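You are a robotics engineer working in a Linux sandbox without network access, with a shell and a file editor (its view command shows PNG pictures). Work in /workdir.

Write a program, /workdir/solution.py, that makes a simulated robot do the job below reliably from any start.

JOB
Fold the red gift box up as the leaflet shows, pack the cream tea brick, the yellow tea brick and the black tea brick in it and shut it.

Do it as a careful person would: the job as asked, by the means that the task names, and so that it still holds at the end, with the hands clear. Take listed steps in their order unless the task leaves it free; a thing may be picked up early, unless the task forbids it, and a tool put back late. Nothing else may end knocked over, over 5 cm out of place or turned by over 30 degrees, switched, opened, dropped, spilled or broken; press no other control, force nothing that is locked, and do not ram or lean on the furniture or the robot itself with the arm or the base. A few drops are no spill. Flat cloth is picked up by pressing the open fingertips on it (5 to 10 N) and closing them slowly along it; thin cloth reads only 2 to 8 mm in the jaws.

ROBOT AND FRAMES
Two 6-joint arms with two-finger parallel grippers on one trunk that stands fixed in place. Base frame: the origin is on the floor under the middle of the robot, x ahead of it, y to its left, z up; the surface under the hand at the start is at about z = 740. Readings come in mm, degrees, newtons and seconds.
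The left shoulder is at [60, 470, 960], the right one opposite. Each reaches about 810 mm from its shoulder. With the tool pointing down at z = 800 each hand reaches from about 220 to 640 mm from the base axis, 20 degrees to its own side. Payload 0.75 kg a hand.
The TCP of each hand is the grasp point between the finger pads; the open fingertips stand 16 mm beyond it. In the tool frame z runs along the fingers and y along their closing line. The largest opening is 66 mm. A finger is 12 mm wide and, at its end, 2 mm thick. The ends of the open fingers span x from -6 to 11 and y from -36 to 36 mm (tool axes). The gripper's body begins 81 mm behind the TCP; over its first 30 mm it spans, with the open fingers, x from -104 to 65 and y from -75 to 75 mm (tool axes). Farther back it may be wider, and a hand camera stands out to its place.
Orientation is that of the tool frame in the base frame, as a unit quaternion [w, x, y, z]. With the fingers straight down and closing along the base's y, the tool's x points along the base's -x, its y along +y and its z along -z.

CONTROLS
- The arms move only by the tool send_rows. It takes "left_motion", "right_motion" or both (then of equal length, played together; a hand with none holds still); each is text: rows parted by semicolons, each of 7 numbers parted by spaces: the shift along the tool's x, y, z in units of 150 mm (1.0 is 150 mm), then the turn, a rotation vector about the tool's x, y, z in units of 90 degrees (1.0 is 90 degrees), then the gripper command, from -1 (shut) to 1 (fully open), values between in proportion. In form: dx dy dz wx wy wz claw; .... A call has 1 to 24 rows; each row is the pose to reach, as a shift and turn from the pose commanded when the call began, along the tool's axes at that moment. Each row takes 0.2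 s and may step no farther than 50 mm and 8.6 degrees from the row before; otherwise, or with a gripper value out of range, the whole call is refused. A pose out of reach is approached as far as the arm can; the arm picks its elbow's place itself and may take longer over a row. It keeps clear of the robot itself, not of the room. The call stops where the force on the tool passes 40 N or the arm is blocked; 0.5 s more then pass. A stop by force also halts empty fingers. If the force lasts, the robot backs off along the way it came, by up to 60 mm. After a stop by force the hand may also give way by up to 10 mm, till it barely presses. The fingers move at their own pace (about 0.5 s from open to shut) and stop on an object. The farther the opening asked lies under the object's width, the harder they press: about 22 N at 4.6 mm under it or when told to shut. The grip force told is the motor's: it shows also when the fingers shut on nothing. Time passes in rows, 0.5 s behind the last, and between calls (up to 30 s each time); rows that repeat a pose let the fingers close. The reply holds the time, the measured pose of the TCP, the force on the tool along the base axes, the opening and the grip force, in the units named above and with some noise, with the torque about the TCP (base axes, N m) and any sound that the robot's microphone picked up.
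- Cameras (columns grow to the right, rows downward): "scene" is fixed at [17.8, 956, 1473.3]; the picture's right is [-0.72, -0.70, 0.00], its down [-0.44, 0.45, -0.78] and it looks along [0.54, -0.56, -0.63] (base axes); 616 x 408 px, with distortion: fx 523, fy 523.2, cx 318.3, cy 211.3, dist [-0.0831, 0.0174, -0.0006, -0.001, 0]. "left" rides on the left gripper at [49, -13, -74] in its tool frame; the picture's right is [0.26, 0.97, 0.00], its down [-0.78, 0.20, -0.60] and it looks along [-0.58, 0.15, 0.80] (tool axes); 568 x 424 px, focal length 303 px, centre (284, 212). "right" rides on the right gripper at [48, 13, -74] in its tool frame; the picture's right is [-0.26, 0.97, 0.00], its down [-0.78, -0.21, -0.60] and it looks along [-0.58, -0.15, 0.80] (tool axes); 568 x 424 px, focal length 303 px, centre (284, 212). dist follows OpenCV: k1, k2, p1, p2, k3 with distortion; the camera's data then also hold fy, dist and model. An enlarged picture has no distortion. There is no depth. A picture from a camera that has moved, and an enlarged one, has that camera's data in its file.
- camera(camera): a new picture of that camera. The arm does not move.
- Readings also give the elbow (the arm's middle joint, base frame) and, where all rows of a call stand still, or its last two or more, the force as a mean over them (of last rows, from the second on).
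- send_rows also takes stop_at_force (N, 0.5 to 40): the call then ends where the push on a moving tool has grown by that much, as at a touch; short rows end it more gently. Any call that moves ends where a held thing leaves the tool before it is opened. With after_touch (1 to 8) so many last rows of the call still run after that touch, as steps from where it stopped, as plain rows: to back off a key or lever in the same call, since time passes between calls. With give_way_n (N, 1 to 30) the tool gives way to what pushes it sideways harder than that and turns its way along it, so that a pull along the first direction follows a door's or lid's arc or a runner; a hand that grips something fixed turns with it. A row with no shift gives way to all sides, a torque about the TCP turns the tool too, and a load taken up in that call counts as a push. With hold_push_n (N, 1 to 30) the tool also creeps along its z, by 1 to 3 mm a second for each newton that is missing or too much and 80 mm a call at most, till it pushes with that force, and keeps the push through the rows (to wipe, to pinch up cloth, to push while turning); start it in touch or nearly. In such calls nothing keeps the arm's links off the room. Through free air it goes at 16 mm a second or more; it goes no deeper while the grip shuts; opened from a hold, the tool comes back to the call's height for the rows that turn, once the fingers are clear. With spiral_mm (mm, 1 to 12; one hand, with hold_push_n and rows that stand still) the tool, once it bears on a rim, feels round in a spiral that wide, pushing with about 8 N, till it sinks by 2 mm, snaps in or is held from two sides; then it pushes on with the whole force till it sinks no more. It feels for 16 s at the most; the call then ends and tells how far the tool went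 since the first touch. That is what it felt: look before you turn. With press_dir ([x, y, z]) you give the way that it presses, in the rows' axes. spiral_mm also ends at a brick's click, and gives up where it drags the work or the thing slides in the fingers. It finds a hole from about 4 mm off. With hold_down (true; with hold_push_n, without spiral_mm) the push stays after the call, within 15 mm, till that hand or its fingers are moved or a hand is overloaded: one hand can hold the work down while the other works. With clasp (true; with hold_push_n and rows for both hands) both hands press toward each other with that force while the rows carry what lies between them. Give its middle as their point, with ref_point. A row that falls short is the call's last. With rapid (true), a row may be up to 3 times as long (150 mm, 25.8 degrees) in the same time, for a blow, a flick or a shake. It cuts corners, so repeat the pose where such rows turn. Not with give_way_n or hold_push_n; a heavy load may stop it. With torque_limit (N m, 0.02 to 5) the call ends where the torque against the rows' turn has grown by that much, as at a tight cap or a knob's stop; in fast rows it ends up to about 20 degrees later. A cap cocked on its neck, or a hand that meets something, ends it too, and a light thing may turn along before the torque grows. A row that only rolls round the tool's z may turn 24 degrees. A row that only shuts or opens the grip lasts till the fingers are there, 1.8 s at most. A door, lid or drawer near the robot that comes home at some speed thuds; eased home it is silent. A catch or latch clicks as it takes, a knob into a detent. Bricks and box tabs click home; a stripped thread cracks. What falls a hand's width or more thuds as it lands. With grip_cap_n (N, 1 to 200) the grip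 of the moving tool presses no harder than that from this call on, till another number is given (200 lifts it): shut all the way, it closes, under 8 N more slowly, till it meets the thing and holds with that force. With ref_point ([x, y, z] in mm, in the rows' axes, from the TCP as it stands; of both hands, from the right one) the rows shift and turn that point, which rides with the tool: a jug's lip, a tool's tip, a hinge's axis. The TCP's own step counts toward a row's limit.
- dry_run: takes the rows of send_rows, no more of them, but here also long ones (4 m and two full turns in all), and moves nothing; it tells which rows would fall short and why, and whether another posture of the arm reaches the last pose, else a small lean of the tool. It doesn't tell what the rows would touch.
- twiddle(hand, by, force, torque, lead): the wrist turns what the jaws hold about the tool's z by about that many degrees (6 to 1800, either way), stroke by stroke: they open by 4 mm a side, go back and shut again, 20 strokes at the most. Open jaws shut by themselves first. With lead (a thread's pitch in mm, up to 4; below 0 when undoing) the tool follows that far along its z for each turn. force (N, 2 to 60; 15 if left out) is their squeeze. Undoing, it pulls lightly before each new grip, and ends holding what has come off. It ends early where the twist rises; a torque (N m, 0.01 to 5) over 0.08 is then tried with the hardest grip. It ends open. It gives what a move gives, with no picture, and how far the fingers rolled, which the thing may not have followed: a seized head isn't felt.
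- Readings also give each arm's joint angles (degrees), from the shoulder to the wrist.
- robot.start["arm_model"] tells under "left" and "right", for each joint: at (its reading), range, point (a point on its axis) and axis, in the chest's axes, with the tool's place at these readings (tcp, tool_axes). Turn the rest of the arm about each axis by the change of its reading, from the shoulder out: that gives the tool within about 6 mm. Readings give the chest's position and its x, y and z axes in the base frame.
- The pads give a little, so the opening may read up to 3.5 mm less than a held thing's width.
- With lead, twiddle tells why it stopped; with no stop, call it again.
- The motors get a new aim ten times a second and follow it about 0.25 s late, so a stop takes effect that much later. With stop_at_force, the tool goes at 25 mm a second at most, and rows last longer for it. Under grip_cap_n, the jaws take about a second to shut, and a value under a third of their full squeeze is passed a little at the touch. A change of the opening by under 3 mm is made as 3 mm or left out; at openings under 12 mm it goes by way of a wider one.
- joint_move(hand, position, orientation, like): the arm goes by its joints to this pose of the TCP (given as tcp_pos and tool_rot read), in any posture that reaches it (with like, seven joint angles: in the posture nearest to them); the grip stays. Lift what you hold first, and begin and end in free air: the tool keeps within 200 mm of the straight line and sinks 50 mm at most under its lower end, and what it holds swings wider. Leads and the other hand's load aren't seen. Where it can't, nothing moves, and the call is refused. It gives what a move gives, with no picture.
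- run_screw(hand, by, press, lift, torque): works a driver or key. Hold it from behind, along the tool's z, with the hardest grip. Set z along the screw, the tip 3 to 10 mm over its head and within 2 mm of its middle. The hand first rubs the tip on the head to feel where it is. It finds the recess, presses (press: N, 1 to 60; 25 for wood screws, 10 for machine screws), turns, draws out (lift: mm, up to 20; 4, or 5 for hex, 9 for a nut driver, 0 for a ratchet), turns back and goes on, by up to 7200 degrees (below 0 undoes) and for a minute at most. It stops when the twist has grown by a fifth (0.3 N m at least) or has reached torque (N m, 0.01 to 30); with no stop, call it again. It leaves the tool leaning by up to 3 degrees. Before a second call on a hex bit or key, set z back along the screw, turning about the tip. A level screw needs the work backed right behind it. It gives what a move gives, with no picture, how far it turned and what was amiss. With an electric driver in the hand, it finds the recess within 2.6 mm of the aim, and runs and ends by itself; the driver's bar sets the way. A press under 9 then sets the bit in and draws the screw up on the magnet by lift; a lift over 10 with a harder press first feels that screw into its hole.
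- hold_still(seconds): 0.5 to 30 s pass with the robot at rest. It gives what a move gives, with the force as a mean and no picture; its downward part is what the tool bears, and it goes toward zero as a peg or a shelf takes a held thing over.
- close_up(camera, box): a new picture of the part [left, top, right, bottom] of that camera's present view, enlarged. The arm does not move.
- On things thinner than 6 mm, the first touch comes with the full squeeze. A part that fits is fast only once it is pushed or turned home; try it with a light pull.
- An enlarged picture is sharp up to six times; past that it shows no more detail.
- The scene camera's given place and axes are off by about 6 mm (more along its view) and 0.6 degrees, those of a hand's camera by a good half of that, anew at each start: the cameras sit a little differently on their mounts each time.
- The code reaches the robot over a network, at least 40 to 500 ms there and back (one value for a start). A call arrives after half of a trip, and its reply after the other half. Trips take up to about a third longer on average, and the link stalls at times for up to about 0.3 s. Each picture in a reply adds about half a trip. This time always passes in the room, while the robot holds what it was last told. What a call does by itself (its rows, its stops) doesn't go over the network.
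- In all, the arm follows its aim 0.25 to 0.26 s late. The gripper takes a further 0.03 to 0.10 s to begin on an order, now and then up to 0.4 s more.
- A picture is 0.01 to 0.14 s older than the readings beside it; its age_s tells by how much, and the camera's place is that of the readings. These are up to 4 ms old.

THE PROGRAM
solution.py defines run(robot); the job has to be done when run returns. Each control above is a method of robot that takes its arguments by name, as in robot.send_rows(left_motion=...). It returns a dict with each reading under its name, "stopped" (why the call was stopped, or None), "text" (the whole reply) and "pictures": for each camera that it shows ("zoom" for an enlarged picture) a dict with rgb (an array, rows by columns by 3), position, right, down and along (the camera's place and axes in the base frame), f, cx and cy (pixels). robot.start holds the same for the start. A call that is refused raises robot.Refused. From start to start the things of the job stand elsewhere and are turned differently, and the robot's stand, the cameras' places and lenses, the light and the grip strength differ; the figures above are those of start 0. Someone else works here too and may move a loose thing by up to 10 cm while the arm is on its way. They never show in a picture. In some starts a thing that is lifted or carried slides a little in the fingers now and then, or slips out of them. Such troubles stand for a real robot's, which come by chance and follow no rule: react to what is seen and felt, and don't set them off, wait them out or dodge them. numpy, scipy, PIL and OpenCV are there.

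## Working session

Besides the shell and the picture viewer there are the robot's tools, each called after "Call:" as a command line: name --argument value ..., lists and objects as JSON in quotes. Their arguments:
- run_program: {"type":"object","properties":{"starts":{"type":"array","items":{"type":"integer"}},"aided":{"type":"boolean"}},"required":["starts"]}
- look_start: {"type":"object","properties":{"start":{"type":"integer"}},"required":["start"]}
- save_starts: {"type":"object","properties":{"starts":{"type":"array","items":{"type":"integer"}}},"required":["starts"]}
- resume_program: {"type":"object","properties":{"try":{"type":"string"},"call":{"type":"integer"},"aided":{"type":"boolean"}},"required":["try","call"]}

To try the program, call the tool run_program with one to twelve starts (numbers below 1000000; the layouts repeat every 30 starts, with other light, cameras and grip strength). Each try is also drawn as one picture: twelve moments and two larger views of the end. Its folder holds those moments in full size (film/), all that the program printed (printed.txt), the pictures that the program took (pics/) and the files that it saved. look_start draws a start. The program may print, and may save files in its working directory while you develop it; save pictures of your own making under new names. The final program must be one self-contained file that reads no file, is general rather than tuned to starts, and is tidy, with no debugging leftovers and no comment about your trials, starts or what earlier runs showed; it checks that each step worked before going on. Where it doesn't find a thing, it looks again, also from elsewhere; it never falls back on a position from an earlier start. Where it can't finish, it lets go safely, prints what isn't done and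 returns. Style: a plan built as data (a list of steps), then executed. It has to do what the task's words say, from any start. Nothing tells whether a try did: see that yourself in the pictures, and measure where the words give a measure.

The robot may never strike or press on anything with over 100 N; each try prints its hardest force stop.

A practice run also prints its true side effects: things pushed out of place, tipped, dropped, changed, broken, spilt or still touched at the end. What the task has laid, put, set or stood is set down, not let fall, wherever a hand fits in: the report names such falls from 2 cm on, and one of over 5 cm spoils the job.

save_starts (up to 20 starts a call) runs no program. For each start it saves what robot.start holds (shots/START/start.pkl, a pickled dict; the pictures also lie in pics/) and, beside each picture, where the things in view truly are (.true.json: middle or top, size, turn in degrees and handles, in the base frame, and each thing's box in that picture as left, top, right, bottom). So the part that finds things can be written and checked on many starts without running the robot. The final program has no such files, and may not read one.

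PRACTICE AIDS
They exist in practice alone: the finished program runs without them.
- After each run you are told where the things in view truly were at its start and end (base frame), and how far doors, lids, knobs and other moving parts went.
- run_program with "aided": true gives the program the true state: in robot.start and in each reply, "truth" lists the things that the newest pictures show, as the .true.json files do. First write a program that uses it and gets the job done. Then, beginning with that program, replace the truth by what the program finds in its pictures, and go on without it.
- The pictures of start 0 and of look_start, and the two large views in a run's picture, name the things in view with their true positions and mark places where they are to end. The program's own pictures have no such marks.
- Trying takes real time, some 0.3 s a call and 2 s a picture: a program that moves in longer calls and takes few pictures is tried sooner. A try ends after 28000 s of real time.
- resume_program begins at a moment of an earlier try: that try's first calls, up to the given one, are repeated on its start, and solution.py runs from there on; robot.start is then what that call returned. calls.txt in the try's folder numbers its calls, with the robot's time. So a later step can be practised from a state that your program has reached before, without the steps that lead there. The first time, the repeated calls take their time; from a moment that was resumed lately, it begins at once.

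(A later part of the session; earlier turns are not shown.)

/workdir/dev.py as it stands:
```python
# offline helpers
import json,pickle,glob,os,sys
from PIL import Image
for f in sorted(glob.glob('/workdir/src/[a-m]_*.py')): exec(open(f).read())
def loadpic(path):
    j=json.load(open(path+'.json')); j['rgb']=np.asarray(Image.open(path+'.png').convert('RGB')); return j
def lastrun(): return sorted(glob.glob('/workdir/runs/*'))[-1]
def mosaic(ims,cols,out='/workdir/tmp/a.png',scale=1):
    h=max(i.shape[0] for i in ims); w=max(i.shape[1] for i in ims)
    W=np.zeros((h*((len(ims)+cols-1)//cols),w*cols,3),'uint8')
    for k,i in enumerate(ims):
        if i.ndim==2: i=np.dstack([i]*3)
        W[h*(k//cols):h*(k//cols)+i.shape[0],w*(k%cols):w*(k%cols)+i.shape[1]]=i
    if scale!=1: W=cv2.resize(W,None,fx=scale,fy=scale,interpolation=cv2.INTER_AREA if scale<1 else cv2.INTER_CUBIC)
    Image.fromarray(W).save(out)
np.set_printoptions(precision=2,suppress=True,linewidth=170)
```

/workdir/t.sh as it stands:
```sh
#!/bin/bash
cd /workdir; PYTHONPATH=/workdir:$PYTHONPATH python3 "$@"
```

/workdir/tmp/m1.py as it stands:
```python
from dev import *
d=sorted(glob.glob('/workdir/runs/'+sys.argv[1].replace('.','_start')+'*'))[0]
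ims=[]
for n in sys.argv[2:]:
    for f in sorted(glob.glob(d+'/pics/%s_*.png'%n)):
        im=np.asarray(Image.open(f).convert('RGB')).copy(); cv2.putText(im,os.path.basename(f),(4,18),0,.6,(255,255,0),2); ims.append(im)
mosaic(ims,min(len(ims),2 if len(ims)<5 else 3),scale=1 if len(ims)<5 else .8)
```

```bash
cd /workdir && sed -n 1630,2279p solution.py | head -c 29500
```

```text
def start_side(rig, side):
    """Rocks a side up by its back ear, so that it stays open wide enough for a finger."""
    panel, top = PANELS[side + " side"], 32
    grip = ear_grip(side, -20)
    ways = handy(rig, side, [Way(about(panel.pivot - MID * UP, panel.axis, angle) @ grip, 0, -4 * UP)
                             for angle in range(0, top + 1, 4)])
    level = pinch_ear(rig, side, ways[0].pose)
    ways = [moved(way, level * UP) for way in ways]
    rig.work(side, ways[1:] + ways[-2:2:-2])
    rig.belief.expect({side + " side": springs_back_to(top)}, 4)
    rig.work(side, [Way(shift(3 * UP) @ ways[4].pose, 48)] * 2, cap=NO_CAP)
    withdraw(rig, side)
    part(rig, side)


def sweep(rig, hand, name, top, radius, along, holder):
    """Slides a finger under a panel and sweeps it over to an angle, from which it springs back."""
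    panel, angles = PANELS[name], rig.belief.angles
    toward, was, foot = bearing(panel.out), angles[name], panel.pivot + along - MID * UP

    def way(angle):
        point, normal = on_panel(name, {name: angle}, foot + radius * panel.out)
        load = 150 / radius * np.clip((angle - was) / (13 + 0.7 * abs(was)), 0, 1)
        lean, opening = np.interp(angle, [20, 90], [48, 35]), np.interp(angle, [20, 90], [60, 24])
        return straddle(toward, lean, point, opening, load * normal)

    first, rest = max(was - 15, 0), springs_back_to(top)
    ways = handy(rig, hand, [way(angle) for angle in np.linspace(first, top, int((top - first) / 8) + 2)])
    gap = panel.length - radius
    outside = moved(ways[0], (gap + 14) * panel.out)
    approach(rig, hand, moved(outside, 22 * UP))
    touch = max(gap - 0.9 * gape(rig.belief.angles, name, foot + panel.length * panel.out), 0)
    slide_in(rig, hand, outside, moved(ways[0], touch * panel.out))
    hold(rig, OTHER[hand], holder)
    ears = [ear for ear in FOLDS if PANELS[ear].parent == name and abs(angles[ear]) < 20]
    rig.belief.expect({name: rest, **dict.fromkeys(ears, -11)}, 4)
    follow(rig, hand, ways, chunk=5, within=2)
    free = max(int(len(ways) * (rest - 14 - first) / (top - first)), 0)
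    back = [Way(way.pose) for way in reversed(ways[free:])]
    rig.work(hand, back + [moved(back[-1], 18 * panel.out + 45 * UP)], speed=14)
    part(rig, hand)


def turn_ear(rig, side, end, holder):
    """Takes an ear of a raised side by its faces and turns it inward with the wrist."""
    name, angles, top = f"{side} {end} ear", rig.belief.angles, 150
    v, was = 85 * PANELS[name].out[1], angles[name]
    ways = handy(rig, side, [Way(edge_grip({**angles, name: angle}, name, v)) for angle in np.linspace(was, top, 22)])
    hold(rig, OTHER[side], holder)
    pinch_edge(rig, side, ways[0].pose)
    rig.belief.expect({name: springs_back_to(top)}, 6)
    rig.work(side, ways + ways[:int(21 * (90 - was) / (top - was)) - 1:-1], speed=24)
    release(rig, side, 22)
    part(rig, side)


def flatten_ear(rig, side, holder):
    """Squeezes a back ear flat against its side, so that it springs back to square and clears the back wall."""
    name, angles, s = side + " back ear", rig.belief.angles, SIGN[side]

    def way(wall_angle, angle, gap=0.0):
        poses = panel_poses({side + " side": wall_angle, name: angle})
        outside = -8 * np.cos(np.radians(angle) / 2) - gap
        ear, wall = apply(poses[name], (s * 127.5, 86.2, outside)), apply(poses[side + " side"], (s * 127.5, 30.2, outside))
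        return Way(tip_at(axes(-s * poses[side + " side"][:3, 0], wall - ear), (ear + wall) / 2), np.linalg.norm(wall - ear))

    wide, *ways = handy(rig, side, [way(angles[side + " side"], angles[name], 12)]
                        + [way(88, angle) for angle in np.linspace(angles[name], 170, 12)])
    hold(rig, OTHER[side], holder)
    approach(rig, side, moved(wide, 35 * UP))
    rig.work(side, [wide])
    rig.belief.expect({name: 92}, 6)
    rig.work(side, ways + [ways[-1]._replace(opening=0)] * 3)
    rig.work(side, [way._replace(opening=way.opening + 3) for way in ways[::-1]] + [wide, moved(wide, 45 * UP)], speed=16)
    part(rig, side)


def start_crease(rig, crease, top, side, holder):
    """Tips the tray toward a flat panel that is held down, so that the panel afterwards gapes off the table."""
    panel, wall = PANELS[crease], edge_grip(rig.belief.angles, side + " side", 35)
    grip = about(apply(wall, TIP), panel.axis, 12) @ wall
    ways = handy(rig, "left", [Way(about(panel.pivot, panel.axis, -angle) @ grip, 0, -3 * UP)
                               for angle in np.linspace(0, top, 7)])
    pinch_edge(rig, "left", ways[0].pose)
    hold(rig, "right", holder)
    rig.belief.expect({crease: springs_back_to(top) - 1}, 3)
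    rig.work("left", ways[1:] + ways[-1:] * 2 + [Way(way.pose) for way in ways[::-2]])
    withdraw(rig, "right", 50)
    release(rig, "left", 22)
    part(rig, "left")


def kink(rig, holder):
    """Bends the inner wall up from the held front wall, so that it leans inward when that is raised."""
    def way(angle):
        point, normal = on_panel("inner", {"top": 0.6 * angle, "inner": 0.4 * angle}, (22, -147.3, 0))
        return straddle(270, 38, point, np.interp(angle, [30, 80], [40, 16]), (6 + angle / 25) * normal * (angle > 0))

    ways = handy(rig, "right", [way(angle) for angle in range(0, 126, 5)])
    approach(rig, "right", moved(ways[0], 20 * UP - 22 * V))
    slide_in(rig, "right", moved(ways[0], -22 * V), moved(ways[0], -V))
    hold(rig, "left", holder)
    rig.belief.expect({"top": 53, "inner": 0}, 4)
    back = [Way(way.pose, way.opening) for way in ways[:8:-2]]
    rig.work("right", ways + back + [moved(back[-1], 20 * UP - 25 * V)])
    part(rig, "right")


def clamp(outer, inner, push=NO_PUSH):
    """Fingers round the front wall, with their tips at these places (v, z)."""
    run = np.subtract(inner, outer)
    return straddle(270, bearing(run), np.r_[0, outer], np.linalg.norm(run), push)


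WALL_FOOT = clamp((-63, 9), (-36, 4.5), -2 * UP)
RIDGE = Way(tip_at(leaning(150, 33, 180), np.array([-87, -60, 50])), 0)
BEHIND_RIDGE = moved(RIDGE, (-50, 140, 70))


def roll_way(hang, radius, back=0.0):
    """One fingertip backs the front wall; the other is on the inner wall, which hangs so many degrees below level."""
    c, s = np.cos(np.radians(hang)), np.sin(np.radians(hang))
    v = np.interp(hang, [0, 50], [-65.5, -63]) - back
    inner = (v + np.interp(hang, [-40, 0], [4, 7]) - back / 3 + radius * c + 1.5 * s,
             np.interp(hang, [-40, 0], [51, 46.5]) - radius * s + 1.5 * c)
    push = (0, np.interp(hang, [-40, 0, 20], [6, 3, 0]), -np.interp(hang, [-40, 0, 15, 50, 80], [0, 5, 10, 8, 4]))
    return clamp((v, min(np.interp(hang, [-45, 0, 20, 45, 90], [33, 32, 29, 23, 15.5]), inner[1])), inner, push)


def roll_over(rig, holder):
    """Raises the front wall, rolls the inner wall over the ears and brings it down to the floor; returns the last way.

    Till the inner wall lies level the front wall leans back, or it would shove the ears inward and jam on them.
    """
    belief, hand = rig.belief, "right"
    raising = [straddle(270, 40, point, 64, normal * (4 + angle / 60) * (angle > 0)) for angle in range(0, 85, 6)
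               for point, normal in [on_panel("front", {"front": angle}, (0, -100.5, 0))]]
    over = [straddle(270, lean, (0, -65.5, 33), opening, 6 * V)
            for lean, opening in ((46, 64), (52, 64), (59, 64), (59, 56), (59, 50), (59, 50))]
    rolling = [roll_way(hang, 31, 7) for hang in range(-54, -5, 6)] + [roll_way(-6, 31, back) for back in (4.5, 2, 0)]
    rolling += [roll_way(hang, 31) for hang in np.linspace(0, 24, 6)]
    sinking = [roll_way(25 + 7 * k, 34 + k) for k in range(6)] + [clamp((-63, 12), (-37, 10), -2 * UP), WALL_FOOT]
    ways = iter(handy(rig, hand, raising + over + rolling + sinking))
    raising, over, rolling, sinking = ([next(ways) for _ in stage] for stage in (raising, over, rolling, sinking))
    first = int(np.clip((belief.angles["front"] - 15) / 6, 0, 10))
    edge = min(corner[1] for ring in outlines(belief.angles)[1:4] for corner in ring)
    outside = moved(raising[first], min(edge - 8 + 100.5, -16) * V)
    hold(rig, "left", holder)
    approach(rig, hand, moved(outside, 20 * UP))
    slide_in(rig, hand, outside, raising[first])
    rig.work(hand, raising[first + 1:])
    extra = follow(rig, hand, over + rolling, tries=3)
    if np.linalg.norm(short_of(rig, hand, rolling[-1])) > 5.5:
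        raise Trouble("the inner wall jams on the ears")
    withdraw(rig, "left", 130)
    belief.expect({"front": 90, "top": 80, "inner": 100,
                   "left side": 89, "right side": 89, "left front ear": 89, "right front ear": 89}, 3)
    follow(rig, hand, sinking, chunk=2, extra=extra)
    return sinking[-1]


def squeeze_wall(rig, low):
    """Squeezes the double wall shut at its foot, which carries the tabs over their slots."""
    belief, arm = rig.belief, rig.arms["right"]
    for _ in range(4):
        rig.work("right", [low] + [low._replace(opening=0)] * 8, cap=NO_CAP)
        if arm.width < 13:
            break
    check_grip(rig, "right", (5, 13))
    belief.set_box(belief.box @ shift((apply(inv(belief.box), arm.tip)[1] + 58.3) * V), 2, 1)
    rig.work("right", [Way(tip_at(axes(-UP, low.pose[:3, 1]), np.array([0, -58.3, 7])), 0, -2 * UP)] * 3, cap=14)


def seat_tabs(rig):
    """While the right hand keeps the double wall shut, the left one presses on its top till the tabs click."""
    clicks = rig.clicks
    rig.work("left", [BEHIND_RIDGE, backed(RIDGE, 70), backed(RIDGE, 14)], speed=20)
    look(rig, "left")
    for way in (moved(RIDGE, v * V) for v in (0, -3, 2.5)):
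        rig.work("left", [moved(way, 6 * UP)] * 2)
        for force in (5, 14, 21, 27):
            rig.work("left", [way._replace(push=-force * UP)] * 3)
            if apply(inv(rig.belief.box), rig.arms["left"].tip)[2] < 44:
                break
        if rig.clicks > clicks:
            break
        rig.work("left", [backed(way, 14)])
    rig.go("right", [Way(rig.arms["right"].goal, 24)] * 3, cap=NO_CAP)
    withdraw(rig, "left", 80)
    withdraw(rig, "right", 60)
    part(rig, "right")


def lock_front(rig, holder):
    """Brings the inner wall down over the ears, unless it is there already, and seats its tabs."""
    if rig.belief.angles["front"] > 75:
        wide, low = handy(rig, "right", [clamp((-72, 11), (-22, 5)), WALL_FOOT])
        travel(rig, "left", placed(rig.belief.box, [BEHIND_RIDGE])[0])
        approach(rig, "right", moved(wide, 60 * UP))
        rig.work("right", [wide])
    else:
        low = roll_over(rig, holder)
    squeeze_wall(rig, low)
    seat_tabs(rig)
    if rig.clicks < 2:
        raise Trouble("the tabs have not clicked")
    rig.belief.lock({"top": 89, "inner": 91, "left front ear": 89.5, "right front ear": 89.5})


def hook_way(back, lid, lean, radius):
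    point, normal = on_panel("lid", {"back": back, "lid": lid}, (20, 106.5 + radius, 0))
    return straddle(90, lean, point, 64, 3 * normal)


def raise_back(rig, holder):
    """Lifts the lid by its far end till the back wall stands; both creases then keep a part of their bend."""
    back, lid = max(rig.belief.angles["back"], 0), rig.belief.angles["lid"]
    ways = [hook_way(angle, lid + min((angle - back) / 2, 12), np.interp(angle, [0, 40], [42, 50]),
                     np.interp(angle, [back, 60], [103, 92]))
            for angle in np.linspace(back, 90, 14)]
    ways += [hook_way(90, angle, 50, np.interp(angle, [20, 50], [92, 84])) for angle in np.linspace(25, 52, 5)]
    ways = handy(rig, "left", ways)
    hold(rig, "right", holder)
    low = moved(ways[0], -min(apply(ways[0].pose, TIP)[2] - 23, 5) * UP)
    approach(rig, "left", Way(shift(40 * V + 25 * UP) @ low.pose, 64))
    rig.work("left", [Way(shift(40 * V) @ low.pose)])
    rig.work("left", [Way(low.pose)], speed=7)
    rig.belief.expect({"back": 40, "lid": 22}, 8)
    rig.work("left", ways + [Way(way.pose) for way in ways[:3:-1]])
    withdraw(rig, "left", 75)
    part(rig, "left")


def vee_way(back, lid, push=NO_PUSH):
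    """The upper fingertip is on the lid; once the back wall stands, the lower one is behind it."""
    radius = np.interp(back + lid, [60, 110, 130], [85, 62, 52])
    point, _ = on_panel("lid", {"back": back, "lid": lid}, (5, 106.5 + radius, -1.5))
    lean = 50 if back + lid < 125 else np.degrees(np.arccos(np.clip((64.5 - point[1]) / FULL_OPENING, 0.64, 0.93)))
    return Way(tip_at(leaning(90, lean), point, -FULL_OPENING), FULL_OPENING, np.array(push, float))


def pusher_way(lid, flap, push, off=0.0):
    """Closed fingertips on the outside of the lid's flap."""
    radius = np.interp(lid, [70, 77], [26, 20])
    point, normal = on_panel("flap", {"back": 90, "lid": lid, "flap": flap}, (0, 219.5 + radius, -1.5 - off))
    return straddle(270, 48, point, 0, push * normal)


# The lid's and the flap's angles on the way in.
TUCK = [(58, 62), (59, 77), (60, 90), (61, 100), (61, 103), (62, 104), (65, 105), (68, 106), (71, 106), (74, 105), (77, 103)]


def same_turn(way, like):
    """A way with the tool half turned if that brings it nearer to another."""
    return way if way.pose[:3, 0] @ like.pose[:3, 0] > 0 else way._replace(pose=way.pose @ HALF_TURN)


def lid_as_felt(rig, box):
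    """The lid's angle and how far the box has slid back, from where the left hand's fingertips are."""
    arm = rig.arms["left"]
    tips = [apply(inv(box) @ arm.tool, TIP + side * arm.width / 2 * V) for side in (1, -1)]
    upper, lower = sorted(tips, key=lambda tip: tip[1])
    slide = lower[1] - 63
    return 93.3 - bearing((61.5 + slide - upper[1], upper[2] - 46.5)), slide


def tuck_flap(rig, vee, pusher, flap):
    """The left hand brings the lid down while the right one keeps up with it and bends the flap in behind the front wall.

    The flap is bent no farther than it must be: its spring against the front wall is what keeps the lid shut.
    """
    box, lid, slide, extra = rig.belief.box, 57.0, 0.0, {hand: np.zeros(3) for hand in HANDS}
    for aim, bend in TUCK:
        force = 9 * np.clip((bend - flap) / 45, 0.3, 1)
        for _ in range(6):
            ways = {"left": same_turn(vee_way(90, max(aim, 60), (0, -0.85 * force, -1 - 4 * (aim > 62))), vee),
                    "right": same_turn(pusher_way(min(lid + 2.5, max(aim + 1, lid), 78), bend, force), pusher)}
            sent = {"left": ways["left"], "right": moved(ways["right"], slide * V)}
            rig.play({hand: rig.arms[hand].track(placed(box, [way._replace(push=limited(way.push + extra[hand], 27))]), 12)
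                      for hand, way in sent.items()})
            lid, slide = lid_as_felt(rig, box)
            slide *= bend > 70
            for hand, way in {**ways, "right": moved(ways["right"], slide * V)}.items():
                lag = apply(box @ way.pose, TIP) - rig.arms[hand].tip
                extra[hand] += 0.6 * box[:3, :3].T @ rig.arms[hand].stiffness() @ lag
            behind = lid < aim - 2
            extra["left"][2] = min(extra["left"][2], 0) - 2.5 * behind
            if not behind:
                break
        else:
            raise Trouble("the lid does not come down")


def shut(rig, holder):
    """Raises the back wall by the lid and brings that down with its flap tucked in."""
    belief, right = rig.belief, rig.arms["right"]
    back, lid, flap = (belief.angles[fold] for fold in ("back", "lid", "flap"))
    angles = [(back + s * (90 - back), max(lid, min(lid + 10 * s, 45))) for s in np.linspace(0, 1, 9)]
    angles += [(90, angle) for angle in np.linspace(angles[-1][1], max(lid, 45), 3)]
    rising = [vee_way(a, b, 3.5 * rot(U, a + b) @ UP) for a, b in angles]
    over = [vee_way(90, angle, (0, -3, -5)) for angle in np.linspace(max(lid, 50), 60, 3)]
    closing = [vee_way(90, angle, -4 * UP) for angle in (81, 85, 88)]
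    ways = iter(handy(rig, "left", rising + over + closing))
    rising, over, closing = ([next(ways) for _ in stage] for stage in (rising, over, closing))
    pusher, _ = handy(rig, "right", [pusher_way(53, flap, 0, 20), pusher_way(77, 103, 0)])
    hold(rig, "right", holder)
    approach(rig, "left", Way(shift(44 * V - 4 * UP) @ rising[0].pose, FULL_OPENING))
    belief.expect({"back": 87, "lid": 90, "flap": 89}, 3)
    rig.work("left", rising)
    right.pressing = 0.0
    rig.go("right", [moved(Way(right.goal), belief.box[:3, :3] @ (0, -45, 12))])
    rig.work("left", over)
    rig.work("right", [moved(pusher, (0, -30, -5)), pusher])
    tuck_flap(rig, over[-1], pusher, flap)
    withdraw(rig, "right", 70)
    follow(rig, "left", closing, chunk=1, within=2)
    rig.work("left", [Way(shift(by * (UP + V / 2)) @ closing[-1].pose) for by in (8, 50)])
    part(rig, "left")


def press_flush(rig):
    """One fingertip presses the lid down until the other meets the top of the front wall."""
    way, = handy(rig, "right", [straddle(270, 0, (0, -57.5, 48), 30)])
    approach(rig, "right", moved(way, 30 * UP))
    rig.work("right", [way._replace(push=-force * UP) for force in (4, 8, 12, 12)], speed=8)
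    height = apply(inv(rig.belief.box), rig.arms["right"].tip)[2]
    withdraw(rig, "right")
    part(rig, "right")
    if height > 52:
        raise Trouble("the lid does not go down flush")


# ---------------------------------------------------------------- the bricks

COLOURS = ("cream", "yellow", "black")
SLOTS = dict(zip(COLOURS, (-52, 0, 52)))        # along the box's U
BRICK_WIDTHS = (38, 48)
WAITING = [flat(x, -275, 0) for x in (335, 415, 495)]
OPEN_TABLE = np.array([400.0, -150.0])
FOOTPRINT = block(np.linspace(-22, 22, 5), np.linspace(-38, 38, 7), (0,))
FINGERTIPS = block((-29, 29), (-5, 5), (0,))


def brick_grip(lean):
    """In the brick's frame; the hand's camera is on its +y side."""
    return tip_at(leaning(90, lean, -90), 8 * UP)


def facing(T, other):
    """A brick's pose, half turned if that brings it nearer to another."""
    return max((T, T @ flat(0, 0, 180)), key=lambda option: option[:3, 0] @ other[:3, 0])


def is_near(brick, place, mm, degrees):
    brick = facing(brick, place)
    return np.linalg.norm((brick - place)[:2, 3]) < mm and abs(wrap(yaw_of(brick) - yaw_of(place))) < degrees


def clearance(brick, points):
    """How far these points keep from a brick's sides."""
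    return (np.abs(apply(inv(brick), points)[:, :2]) - BRICK[:2] / 2).max(1).min()


def elbow_room(brick, other):
    """How far a brick and the fingertips round it keep from another."""
    return clearance(other, apply(brick, np.vstack([FOOTPRINT, FINGERTIPS])))


def other_bricks(rig, colour):
    return [find_brick(rig, other) for other in COLOURS if other != colour]


def carrying_plan(rig, brick, places, leans):
    """The easiest way to take a brick to one of these places: the grip and the tool's poses here and there."""
    arm, options = rig.arms["right"], []
    for lean, turn, place in product(leans, (0, 180), places):
        grip = brick_grip(lean)
        here, there = brick @ flat(0, 0, turn) @ grip, place @ grip
        poses = [shift(up * UP) @ blend(here, there, s) for s, up in ((0, 0), (0, 45), (0.5, 45), (1, 45), (1, 0))]
        roll = abs(arm.chain.inverse(here)[0][5] - arm.chain.inverse(there)[0][5])
        if roll < 170 and all(arm.room(T) > 3 and space(T) > 10 for T in poses):
            options.append((abs(lean) + roll / 20, (grip, here, there)))
    for grip, here, there in easiest_first(options):
        if can_travel(rig, "right", [Way(shift(up * UP) @ here, FULL_OPENING) for up in (45, 0)]):
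            return grip, here, there
    return None


def drag_brick(rig, brick, others):
    """Drags a brick toward the open table before the right arm, past the box and the other bricks."""
    box = apply(rig.belief.box, place_points(panel_poses(rig.belief.angles), RIM, RIM_OWNER))
    things = np.vstack([box] + [apply(other, FOOTPRINT) for other in others])

    def merit(step):
        room = min(25, *(clearance(shift(s * step) @ brick, things) for s in (0.3, 0.65, 1)))
        return 3 * room - np.linalg.norm((brick[:3, 3] + step)[:2] - OPEN_TABLE)

    step = max((length * heading(way) for length in (60, 120) for way in range(0, 360, 15)), key=merit)
    rig.bricks.clear()
    draw_near(rig, apply(brick, BRICK[2] * UP), step)


def pick(rig, colour, places, leans):
    """Takes a brick after a last look from above; returns the grip, the tool's pose there and the place to carry it to."""
    for _ in range(6):
        others, brick = other_bricks(rig, colour), find_brick(rig, colour)
        stow(rig, "left")
        plan = carrying_plan(rig, brick, places(others), leans)
        if plan is None or min(elbow_room(brick, other) for other in others) < -3:
            drag_brick(rig, brick, others)
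            continue
        grip, here, there = plan
        travel(rig, "right", Way(shift(45 * UP) @ here, FULL_OPENING))
        del rig.bricks[colour]
        if colour in spot(rig, brick, 130) and is_near(rig.bricks[colour], brick, 8, 8):
            here = facing(rig.bricks.pop(colour), here @ inv(grip)) @ grip
            rig.go("right", [Way(shift(18 * UP) @ here, 54)])
            rig.go("right", [Way(here)])
            rig.go("right", [Way(here, 0)] * 2, cap=15)
            check_grip(rig, "right", BRICK_WIDTHS)
            return grip, here, there @ inv(grip)
        rise(rig, "right")
    raise Trouble(f"the {colour} brick cannot be taken")


def carry(rig, poses, height):
    """Carries the brick at a height over these poses of the tool."""
    rig.go("right", [Way(shift(height * UP) @ T) for T in poses], speed=20)
    check_grip(rig, "right", BRICK_WIDTHS)


def grip_as_seen(rig, colour, grip):
    """The grip on the carried brick, which may have slid in the fingers."""
    tool = rig.arms["right"].tool
    brick = tool @ inv(grip)
    view = take(rig, "right")
    seen = spot_bricks(view, rig.belief.camera(view)[0], brick, 25).get(colour, brick)
    rig.bricks[colour] = facing(seen, brick)
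    return inv(rig.bricks[colour]) @ tool


def lower(rig, there):
    rig.go("right", [Way(shift(4 * UP) @ there), Way(there, None, -2 * UP)], speed=14)
    check_grip(rig, "right", BRICK_WIDTHS)
    if rig.arms["right"].tool[2, 3] > there[2, 3] + 8:
        raise Trouble("something lies where the brick should go")


def let_loose(rig, colour, there, grip):
    """Opens the fingers and looks where the brick lies."""
    rig.bricks.pop(colour, None)
    rig.go("right", [Way(there, 51)] * 2, cap=NO_CAP)
    rig.go("right", [Way(shift(20 * UP) @ there), Way(shift(55 * UP) @ there, FULL_OPENING)], speed=16)
    spot(rig, there @ inv(grip), 60)
    rise(rig, "right")
    find_brick(rig, colour)


def move_brick(rig, colour, places, leans, height, aim=None):
    """Carries a brick to one of the places that the others leave, which `aim` may correct.

    If something is amiss there, the brick goes back to where it lay.
    """
    grip, here, place = pick(rig, colour, places, leans)
    try:
        carry(rig, [here, place @ grip], height)
        if aim:
            grip = grip_as_seen(rig, colour, grip)
            place = aim()
            carry(rig, [place @ grip], height - 3)
        lower(rig, place @ grip)
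    except Trouble:
        rig.bricks.clear()
        check_grip(rig, "right", BRICK_WIDTHS)
        carry(rig, [place @ grip, here], height + 3)
        lower(rig, here)
        let_loose(rig, colour, here, grip)
        raise
    let_loose(rig, colour, place @ grip, grip)


def strays(rig):
    """The bricks that are not in the row to the right, the nearest to it first."""
    bricks = {colour: find_brick(rig, colour) for colour in COLOURS}
    return sorted((colour for colour, brick in bricks.items() if not any(is_near(brick, T, 15, 15) for T in WAITING)),
                  key=lambda colour: bricks[colour][1, 3])


def lay_aside(rig):
    """Puts one more brick into the row to the right, out of the blank's way."""
    def places(others):
        return [shift(rig.belief.table * UP) @ T @ flat(0, 0, turn) for T in WAITING for turn in (0, 180)
                if all(min(elbow_room(T, other), elbow_room(other, T)) > 6 for other in others)]

    for colour in strays(rig)[:1]:
        move_brick(rig, colour, places, (0, 15, -15, 28, -28, 38), 30)


def slot(rig, colour):
    """The place of a brick on the box's floor."""
    return rig.belief.box @ flat(SLOTS[colour], 3, 0, CARD)


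def is_packed(rig, colour):
    return is_near(find_brick(rig, colour), slot(rig, colour), 12, 10)


def pack(rig, colour):
    """Sets a brick on the box's floor."""
    def aim():
        look(rig, "right")
        return slot(rig, colour)

    move_brick(rig, colour, lambda others: [slot(rig, colour)], (0, -15, 15, 28), 56, aim)


def count_bricks(rig):
    """Looks into the box and packs again what is not at its place."""
    rig.bricks.clear()
    look_over(rig, apply(rig.belief.box, (0, -10, CARD)), 240)
    for colour in COLOURS:
        if not is_packed(rig, colour):
            pack(rig, colour)


# ---------------------------------------------------------------- the plan

# Where the box lies for each part of the work, so that both hands reach it leaning to their own sides.
SIDES, FRONT, WINGS, LID = flat(362, 0, -90), flat(405, 20, 0), flat(505, 0, 90), flat(400, -70, 0)

SIDE_HOLD = Hold((-15, 0, 1), 180, 20, 0, 22)
EAR_HOLD = Hold((-50, -10, 1), 180, 15, 90, 20)
FRONT_HOLD = Hold((20, -76, 1), 270, 25, 180, 20)
KINK_HOLD = Hold((-21, -89, 1), 90, 42, 0, 24)
FLOOR_HOLD = Hold((0, 24, 1), 90, 42, 0, 24)
LID_HOLD = Hold((-45, 130, 1), 180, 25, 180, 22)
WING_HOLD = Hold((-20, 165, 1), 180, 25, 180, 24)
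FLAP_HOLD = Hold((-20, 150, 1), 260, 35, 200, 24)
WALL_HOLD = Hold((-18, -56, 48.5), 270, 40, 180, 20)

# A step: its name, where the box must lie, what to do, the range of angles for each fold that shows it done,
# and a further check if it needs one.
Step = namedtuple("Step", "what place act folds done", defaults=({}, None))


def make_plan():
    plan = [Step("find the blank", None, get_bearings)]
    plan += [Step(f"lay the {nth} brick aside", None, lay_aside, {}, lambda rig, rest=rest: len(strays(rig)) <= rest)
             for nth, rest in (("first", 2), ("second", 1), ("third", 0))]
    plan += [Step("calibrate the arms at the work place", SIDES, calibrate)]
    for side in HANDS:
        name = side + " side"
        plan += [Step(f"start the {name}", SIDES, partial(start_side, side=side), {name: (6, 110)})]
    for side in HANDS:
        name = side + " side"
        act = partial(sweep, hand=side, name=name, top=153, radius=35, along=0 * V, holder=mirrored(SIDE_HOLD, side))
        plan += [Step(f"fold the {name} up", SIDES, act, {name: (70, 100)})]
    for side in HANDS:
        holder = mirrored(EAR_HOLD, side)
        plan += [Step(f"turn the {side} {end} ear in", SIDES, partial(turn_ear, side=side, end=end, holder=holder),
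                      {f"{side} {end} ear": (66, 105)}) for end in ("front", "back")]
        plan += [Step(f"square the {side} back ear", SIDES, partial(flatten_ear, side=side, holder=holder),
                      {side + " back ear": (85, 105)})]
    plan += [Step("start the front wall", FRONT, partial(start_crease, crease="front", top=32, side="left", holder=FRONT_HOLD),
                  {"front": (3.5, 110)}),
             Step("bend the inner wall", FRONT, partial(kink, holder=KINK_HOLD), {"top": (42, 110)}),
             Step("lock the front wall", FRONT, partial(lock_front, holder=FLOOR_HOLD),
                  {"front": (80, 100), "top": (80, 100), "inner": (80, 100)}, lambda rig: "inner" not in rig.belief.free),
             Step("start the lid", WINGS, partial(start_crease, crease="lid", top=33, side="right", holder=LID_HOLD),
                  {"lid": (3.5, 60)})]
    for side in HANDS:
        name = side + " wing"
        act = partial(sweep, hand=OTHER[side], name=name, top=178, radius=27, along=12 * V, holder=mirrored(WING_HOLD, side))
        plan += [Step(f"fold the {name} up", WINGS, act, {name: (86, 105)})]
    act = partial(sweep, hand="left", name="flap", top=100, radius=27, along=0 * U, holder=FLAP_HOLD)
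    plan += [Step("fold the flap up", LID, act, {"flap": (35, 100)}),
             Step("raise the back wall", LID, partial(raise_back, holder=WALL_HOLD), {"back": (25, 100), "lid": (10, 100)})]
    plan += [Step(f"pack the {colour} brick", LID, partial(pack, colour=colour), {}, partial(is_packed, colour=colour))
             for colour in COLOURS]
    plan += [Step("check the bricks", LID, count_bricks, {}, lambda rig: all(is_packed(rig, colour) for colour in COLOURS)),
             Step("tuck the lid in", LID, partial(shut, holder=WALL_HOLD),
                  {"back": (80, 98), "lid": (79, 102), "flap": (50, 125)}),
             Step("press the lid flush", LID, press_flush, {"back": (82, 98), "lid": (85, 102)})]
    return plan


PLAN = make_plan()
TRIES = 6


def loosen(rig, hand):
    arm = rig.arms[hand]
    if arm.width > 0.5 or arm.opening > 0:
        rig.go(hand, [Way(arm.goal, arm.width + 30)] * 2, cap=NO_CAP)


def back_off(rig, hand):
    if rig.arms[hand].tip[2] < rig.belief.table + 150:
        withdraw(rig, hand, 70)


def let_go(rig):
    """Opens the fingers a little and takes both hands back and up, out of the work."""
    for hand in reversed(HANDS):
        for move in (loosen, back_off, partial(rise, least=190)):
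            try:
                move(rig, hand)
            except Trouble as trouble:
                print(f"the {hand} hand could n
```

```bash
cd /workdir && sed -n 2150,2279p solution.py
```

```text
    for colour in COLOURS:
        if not is_packed(rig, colour):
            pack(rig, colour)


# ---------------------------------------------------------------- the plan

# Where the box lies for each part of the work, so that both hands reach it leaning to their own sides.
SIDES, FRONT, WINGS, LID = flat(362, 0, -90), flat(405, 20, 0), flat(505, 0, 90), flat(400, -70, 0)

SIDE_HOLD = Hold((-15, 0, 1), 180, 20, 0, 22)
EAR_HOLD = Hold((-50, -10, 1), 180, 15, 90, 20)
FRONT_HOLD = Hold((20, -76, 1), 270, 25, 180, 20)
KINK_HOLD = Hold((-21, -89, 1), 90, 42, 0, 24)
FLOOR_HOLD = Hold((0, 24, 1), 90, 42, 0, 24)
LID_HOLD = Hold((-45, 130, 1), 180, 25, 180, 22)
WING_HOLD = Hold((-20, 165, 1), 180, 25, 180, 24)
FLAP_HOLD = Hold((-20, 150, 1), 260, 35, 200, 24)
WALL_HOLD = Hold((-18, -56, 48.5), 270, 40, 180, 20)

# A step: its name, where the box must lie, what to do, the range of angles for each fold that shows it done,
# and a further check if it needs one.
Step = namedtuple("Step", "what place act folds done", defaults=({}, None))


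def make_plan():
    plan = [Step("find the blank", None, get_bearings)]
    plan += [Step(f"lay the {nth} brick aside", None, lay_aside, {}, lambda rig, rest=rest: len(strays(rig)) <= rest)
             for nth, rest in (("first", 2), ("second", 1), ("third", 0))]
    plan += [Step("calibrate the arms at the work place", SIDES, calibrate)]
    for side in HANDS:
        name = side + " side"
        plan += [Step(f"start the {name}", SIDES, partial(start_side, side=side), {name: (6, 110)})]
    for side in HANDS:
        name = side + " side"
        act = partial(sweep, hand=side, name=name, top=153, radius=35, along=0 * V, holder=mirrored(SIDE_HOLD, side))
        plan += [Step(f"fold the {name} up", SIDES, act, {name: (70, 100)})]
    for side in HANDS:
        holder = mirrored(EAR_HOLD, side)
        plan += [Step(f"turn the {side} {end} ear in", SIDES, partial(turn_ear, side=side, end=end, holder=holder),
                      {f"{side} {end} ear": (66, 105)}) for end in ("front", "back")]
        plan += [Step(f"square the {side} back ear", SIDES, partial(flatten_ear, side=side, holder=holder),
                      {side + " back ear": (85, 105)})]
    plan += [Step("start the front wall", FRONT, partial(start_crease, crease="front", top=32, side="left", holder=FRONT_HOLD),
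                  {"front": (3.5, 110)}),
             Step("bend the inner wall", FRONT, partial(kink, holder=KINK_HOLD), {"top": (42, 110)}),
             Step("lock the front wall", FRONT, partial(lock_front, holder=FLOOR_HOLD),
                  {"front": (80, 100), "top": (80, 100), "inner": (80, 100)}, lambda rig: "inner" not in rig.belief.free),
             Step("start the lid", WINGS, partial(start_crease, crease="lid", top=33, side="right", holder=LID_HOLD),
                  {"lid": (3.5, 60)})]
    for side in HANDS:
        name = side + " wing"
        act = partial(sweep, hand=OTHER[side], name=name, top=178, radius=27, along=12 * V, holder=mirrored(WING_HOLD, side))
        plan += [Step(f"fold the {name} up", WINGS, act, {name: (86, 105)})]
    act = partial(sweep, hand="left", name="flap", top=100, radius=27, along=0 * U, holder=FLAP_HOLD)
    plan += [Step("fold the flap up", LID, act, {"flap": (35, 100)}),
             Step("raise the back wall", LID, partial(raise_back, holder=WALL_HOLD), {"back": (25, 100), "lid": (10, 100)})]
    plan += [Step(f"pack the {colour} brick", LID, partial(pack, colour=colour), {}, partial(is_packed, colour=colour))
             for colour in COLOURS]
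    plan += [Step("check the bricks", LID, count_bricks, {}, lambda rig: all(is_packed(rig, colour) for colour in COLOURS)),
             Step("tuck the lid in", LID, partial(shut, holder=WALL_HOLD),
                  {"back": (80, 98), "lid": (79, 102), "flap": (50, 125)}),
             Step("press the lid flush", LID, press_flush, {"back": (82, 98), "lid": (85, 102)})]
    return plan


PLAN = make_plan()
TRIES = 6


def loosen(rig, hand):
    arm = rig.arms[hand]
    if arm.width > 0.5 or arm.opening > 0:
        rig.go(hand, [Way(arm.goal, arm.width + 30)] * 2, cap=NO_CAP)


def back_off(rig, hand):
    if rig.arms[hand].tip[2] < rig.belief.table + 150:
        withdraw(rig, hand, 70)


def let_go(rig):
    """Opens the fingers a little and takes both hands back and up, out of the work."""
    for hand in reversed(HANDS):
        for move in (loosen, back_off, partial(rise, least=190)):
            try:
                move(rig, hand)
            except Trouble as trouble:
                print(f"the {hand} hand could not back off: {trouble}")
        rig.arms[hand].pressing = 0.0


def is_done(rig, step):
    angles = rig.belief.angles
    folded = all(low <= angles[fold] <= high for fold, (low, high) in step.folds.items())
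    return folded and (step.done is None or step.done(rig))


def attempt(rig, step, again):
    if again and step.place is not None:
        survey(rig, step.folds)
        if step.folds and is_done(rig, step):
            return True
    if step.place is not None:
        bring(rig, step.place)
    step.act(rig)
    if step.folds:
        survey(rig, step.folds)
    return is_done(rig, step)


def carry_out(rig, step):
    for count in range(TRIES):
        try:
            if attempt(rig, step, count > 0):
                return True
            print(f"{step.what}: the check shows it not done")
        except Trouble as trouble:
            print(f"{step.what}: {trouble}")
            let_go(rig)
    return False


def run(robot):
    rig = Rig(robot)
    for number, step in enumerate(PLAN):
        if not carry_out(rig, step):
            print("Not done:", "; ".join(left.what for left in PLAN[number:]))
            return
    print("The box is folded, packed and shut.")
```

```bash
cd /workdir && cat > tmp/inside.py <<'EOF'
from dev import *
# for each start of a run: the picture of the brick check and the last picture of the shut box
ims=[]
for d in sorted(glob.glob('/workdir/runs/'+sys.argv[1]+'_start*')):
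    fs=sorted(glob.glob(d+'/pics/*.png'),key=lambda f:int(os.path.basename(f).split('_')[0]))
    rs=[f for f in fs if 'right' in f]
    hands=[f for f in fs if 'scene' not in f]
    def yellow(f):
        im=np.asarray(Image.open(f).convert('RGB')).astype(float)[100:330,140:430]
        r,g,b=im[...,0],im[...,1],im[...,2]
        return ((g>0.65*r)&(b<0.55*g)&(r>90)).sum()
    best=max(rs[-9:-5],key=yellow)
    for f in (best,hands[-2]):
        im=np.asarray(Image.open(f).convert('RGB')).copy(); cv2.putText(im,d.split('_start')[1]+' '+os.path.basename(f),(4,22),0,.8,(255,255,0),2); ims.append(im)
mosaic(ims,4,scale=.7)
EOF
./t.sh tmp/inside.py 112
```

```text
(no output)
```

View /workdir/tmp/a.png

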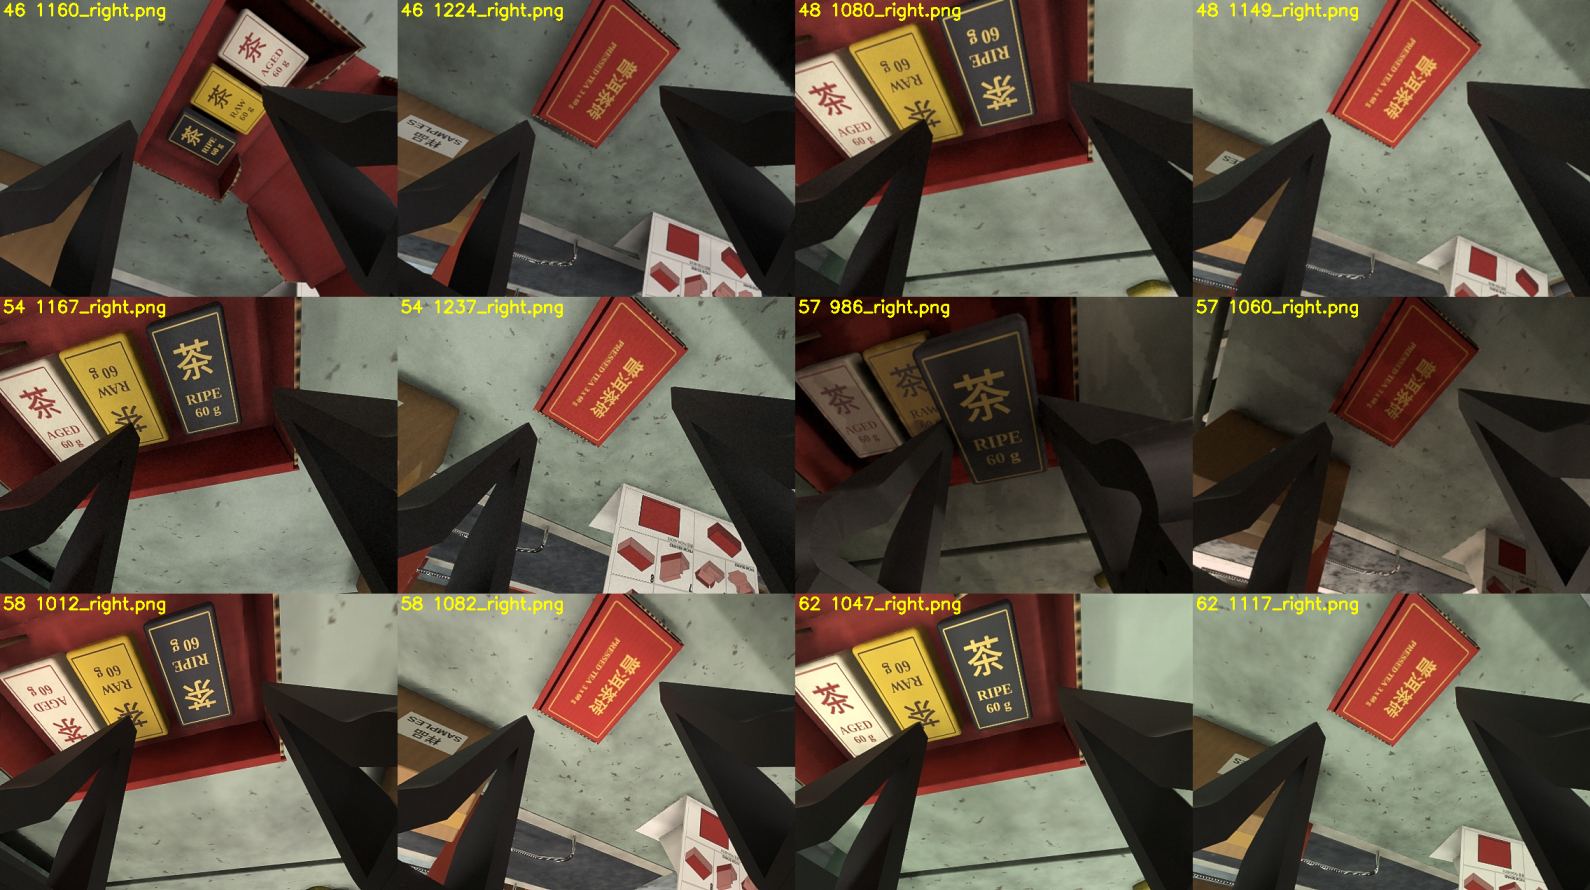

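```bash
cd /workdir && ls runs/112_start57/pics/*.png | xargs -n1 basename | sort -n | tail -18 | tr '\n' ' '; echo; grep -n -i -v -E " s (camera|send_rows|dry_run)$" runs/112_start48/calls.txt | head -40; ls runs/112_start48/pics/*.png | xargs -n1 basename | sort -n | sed -n 15,70p | tr '\n' ' '; ls runs/112_start48/film
```

```text
968_right.png 974_right.png 980_right.png 985_right.png 986_right.png 991_right.png 997_right.png 1001_right.png 1005_left.png 1033_left.png 1036_left.png 1040_right.png 1043_right.png 1046_right.png 1053_left.png 1056_left.png 1060_right.png 1063_right.png 
2:2 1.9 s joint_move
4:4 5.3 s joint_move
136:136 238.0 s joint_move
137:137 239.1 s joint_move
706:706 1364.6 s joint_move
707:707 1365.7 s joint_move
055_right.png 061_right.png 074_right.png 079_right.png 084_right.png 090_right.png 100_right.png 108_right.png 118_right.png 126_right.png 135_right.png 149_left.png 152_left.png 157_right.png 161_right.png 177_left.png 180_left.png 184_right.png 188_right.png 200_left.png 203_left.png 208_right.png 211_right.png 217_left.png 238_left.png 241_left.png 246_right.png 249_right.png 254_left.png 257_left.png 261_left.png 264_left.png 267_left.png 271_right.png 275_right.png 278_right.png 281_right.png 284_right.png 289_left.png 305_left.png 308_left.png 312_right.png 315_right.png 319_right.png 338_left.png 341_left.png 345_right.png 349_right.png 352_left.png 359_right.png 378_left.png 381_left.png 386_right.png 389_right.png 392_right.png 399_left.png 00_0s.png
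01_38s.png
02_111s.png
03_177s.png
04_277s.png
05_537s.png
06_665s.png
07_918s.png
08_1134s.png
09_1398s.png
10_1912s.png
11_2083s.png
```

```bash
cd /workdir && sed -n 118,150p runs/112_start48/calls.txt | tr '\n' ';'; ./t.sh tmp/m1.py 112.57 997 && cp tmp/a.png tmp/b.png; ./t.sh tmp/m1.py 112.48 135 149 152 157 161 177
```

```text
118 201.6 s dry_run;119 204.7 s send_rows;120 205.1 s camera;121 205.7 s dry_run;122 208.8 s send_rows;123 209.2 s camera;124 212.6 s send_rows;125 213.0 s dry_run;126 217.9 s send_rows;127 218.3 s camera;128 218.9 s dry_run;129 221.2 s send_rows;130 221.5 s camera;131 229.7 s send_rows;132 230.7 s dry_run;133 233.6 s send_rows;134 235.5 s send_rows;135 236.9 s send_rows;136 238.0 s joint_move;137 239.1 s joint_move;138 240.4 s send_rows;139 242.3 s send_rows;140 244.2 s send_rows;141 245.5 s send_rows;142 245.9 s dry_run;143 248.0 s send_rows;144 248.4 s camera;145 249.0 s dry_run;146 252.1 s send_rows;147 252.5 s camera;148 255.1 s send_rows;149 255.5 s dry_run;150 259.8 s send_rows;
```

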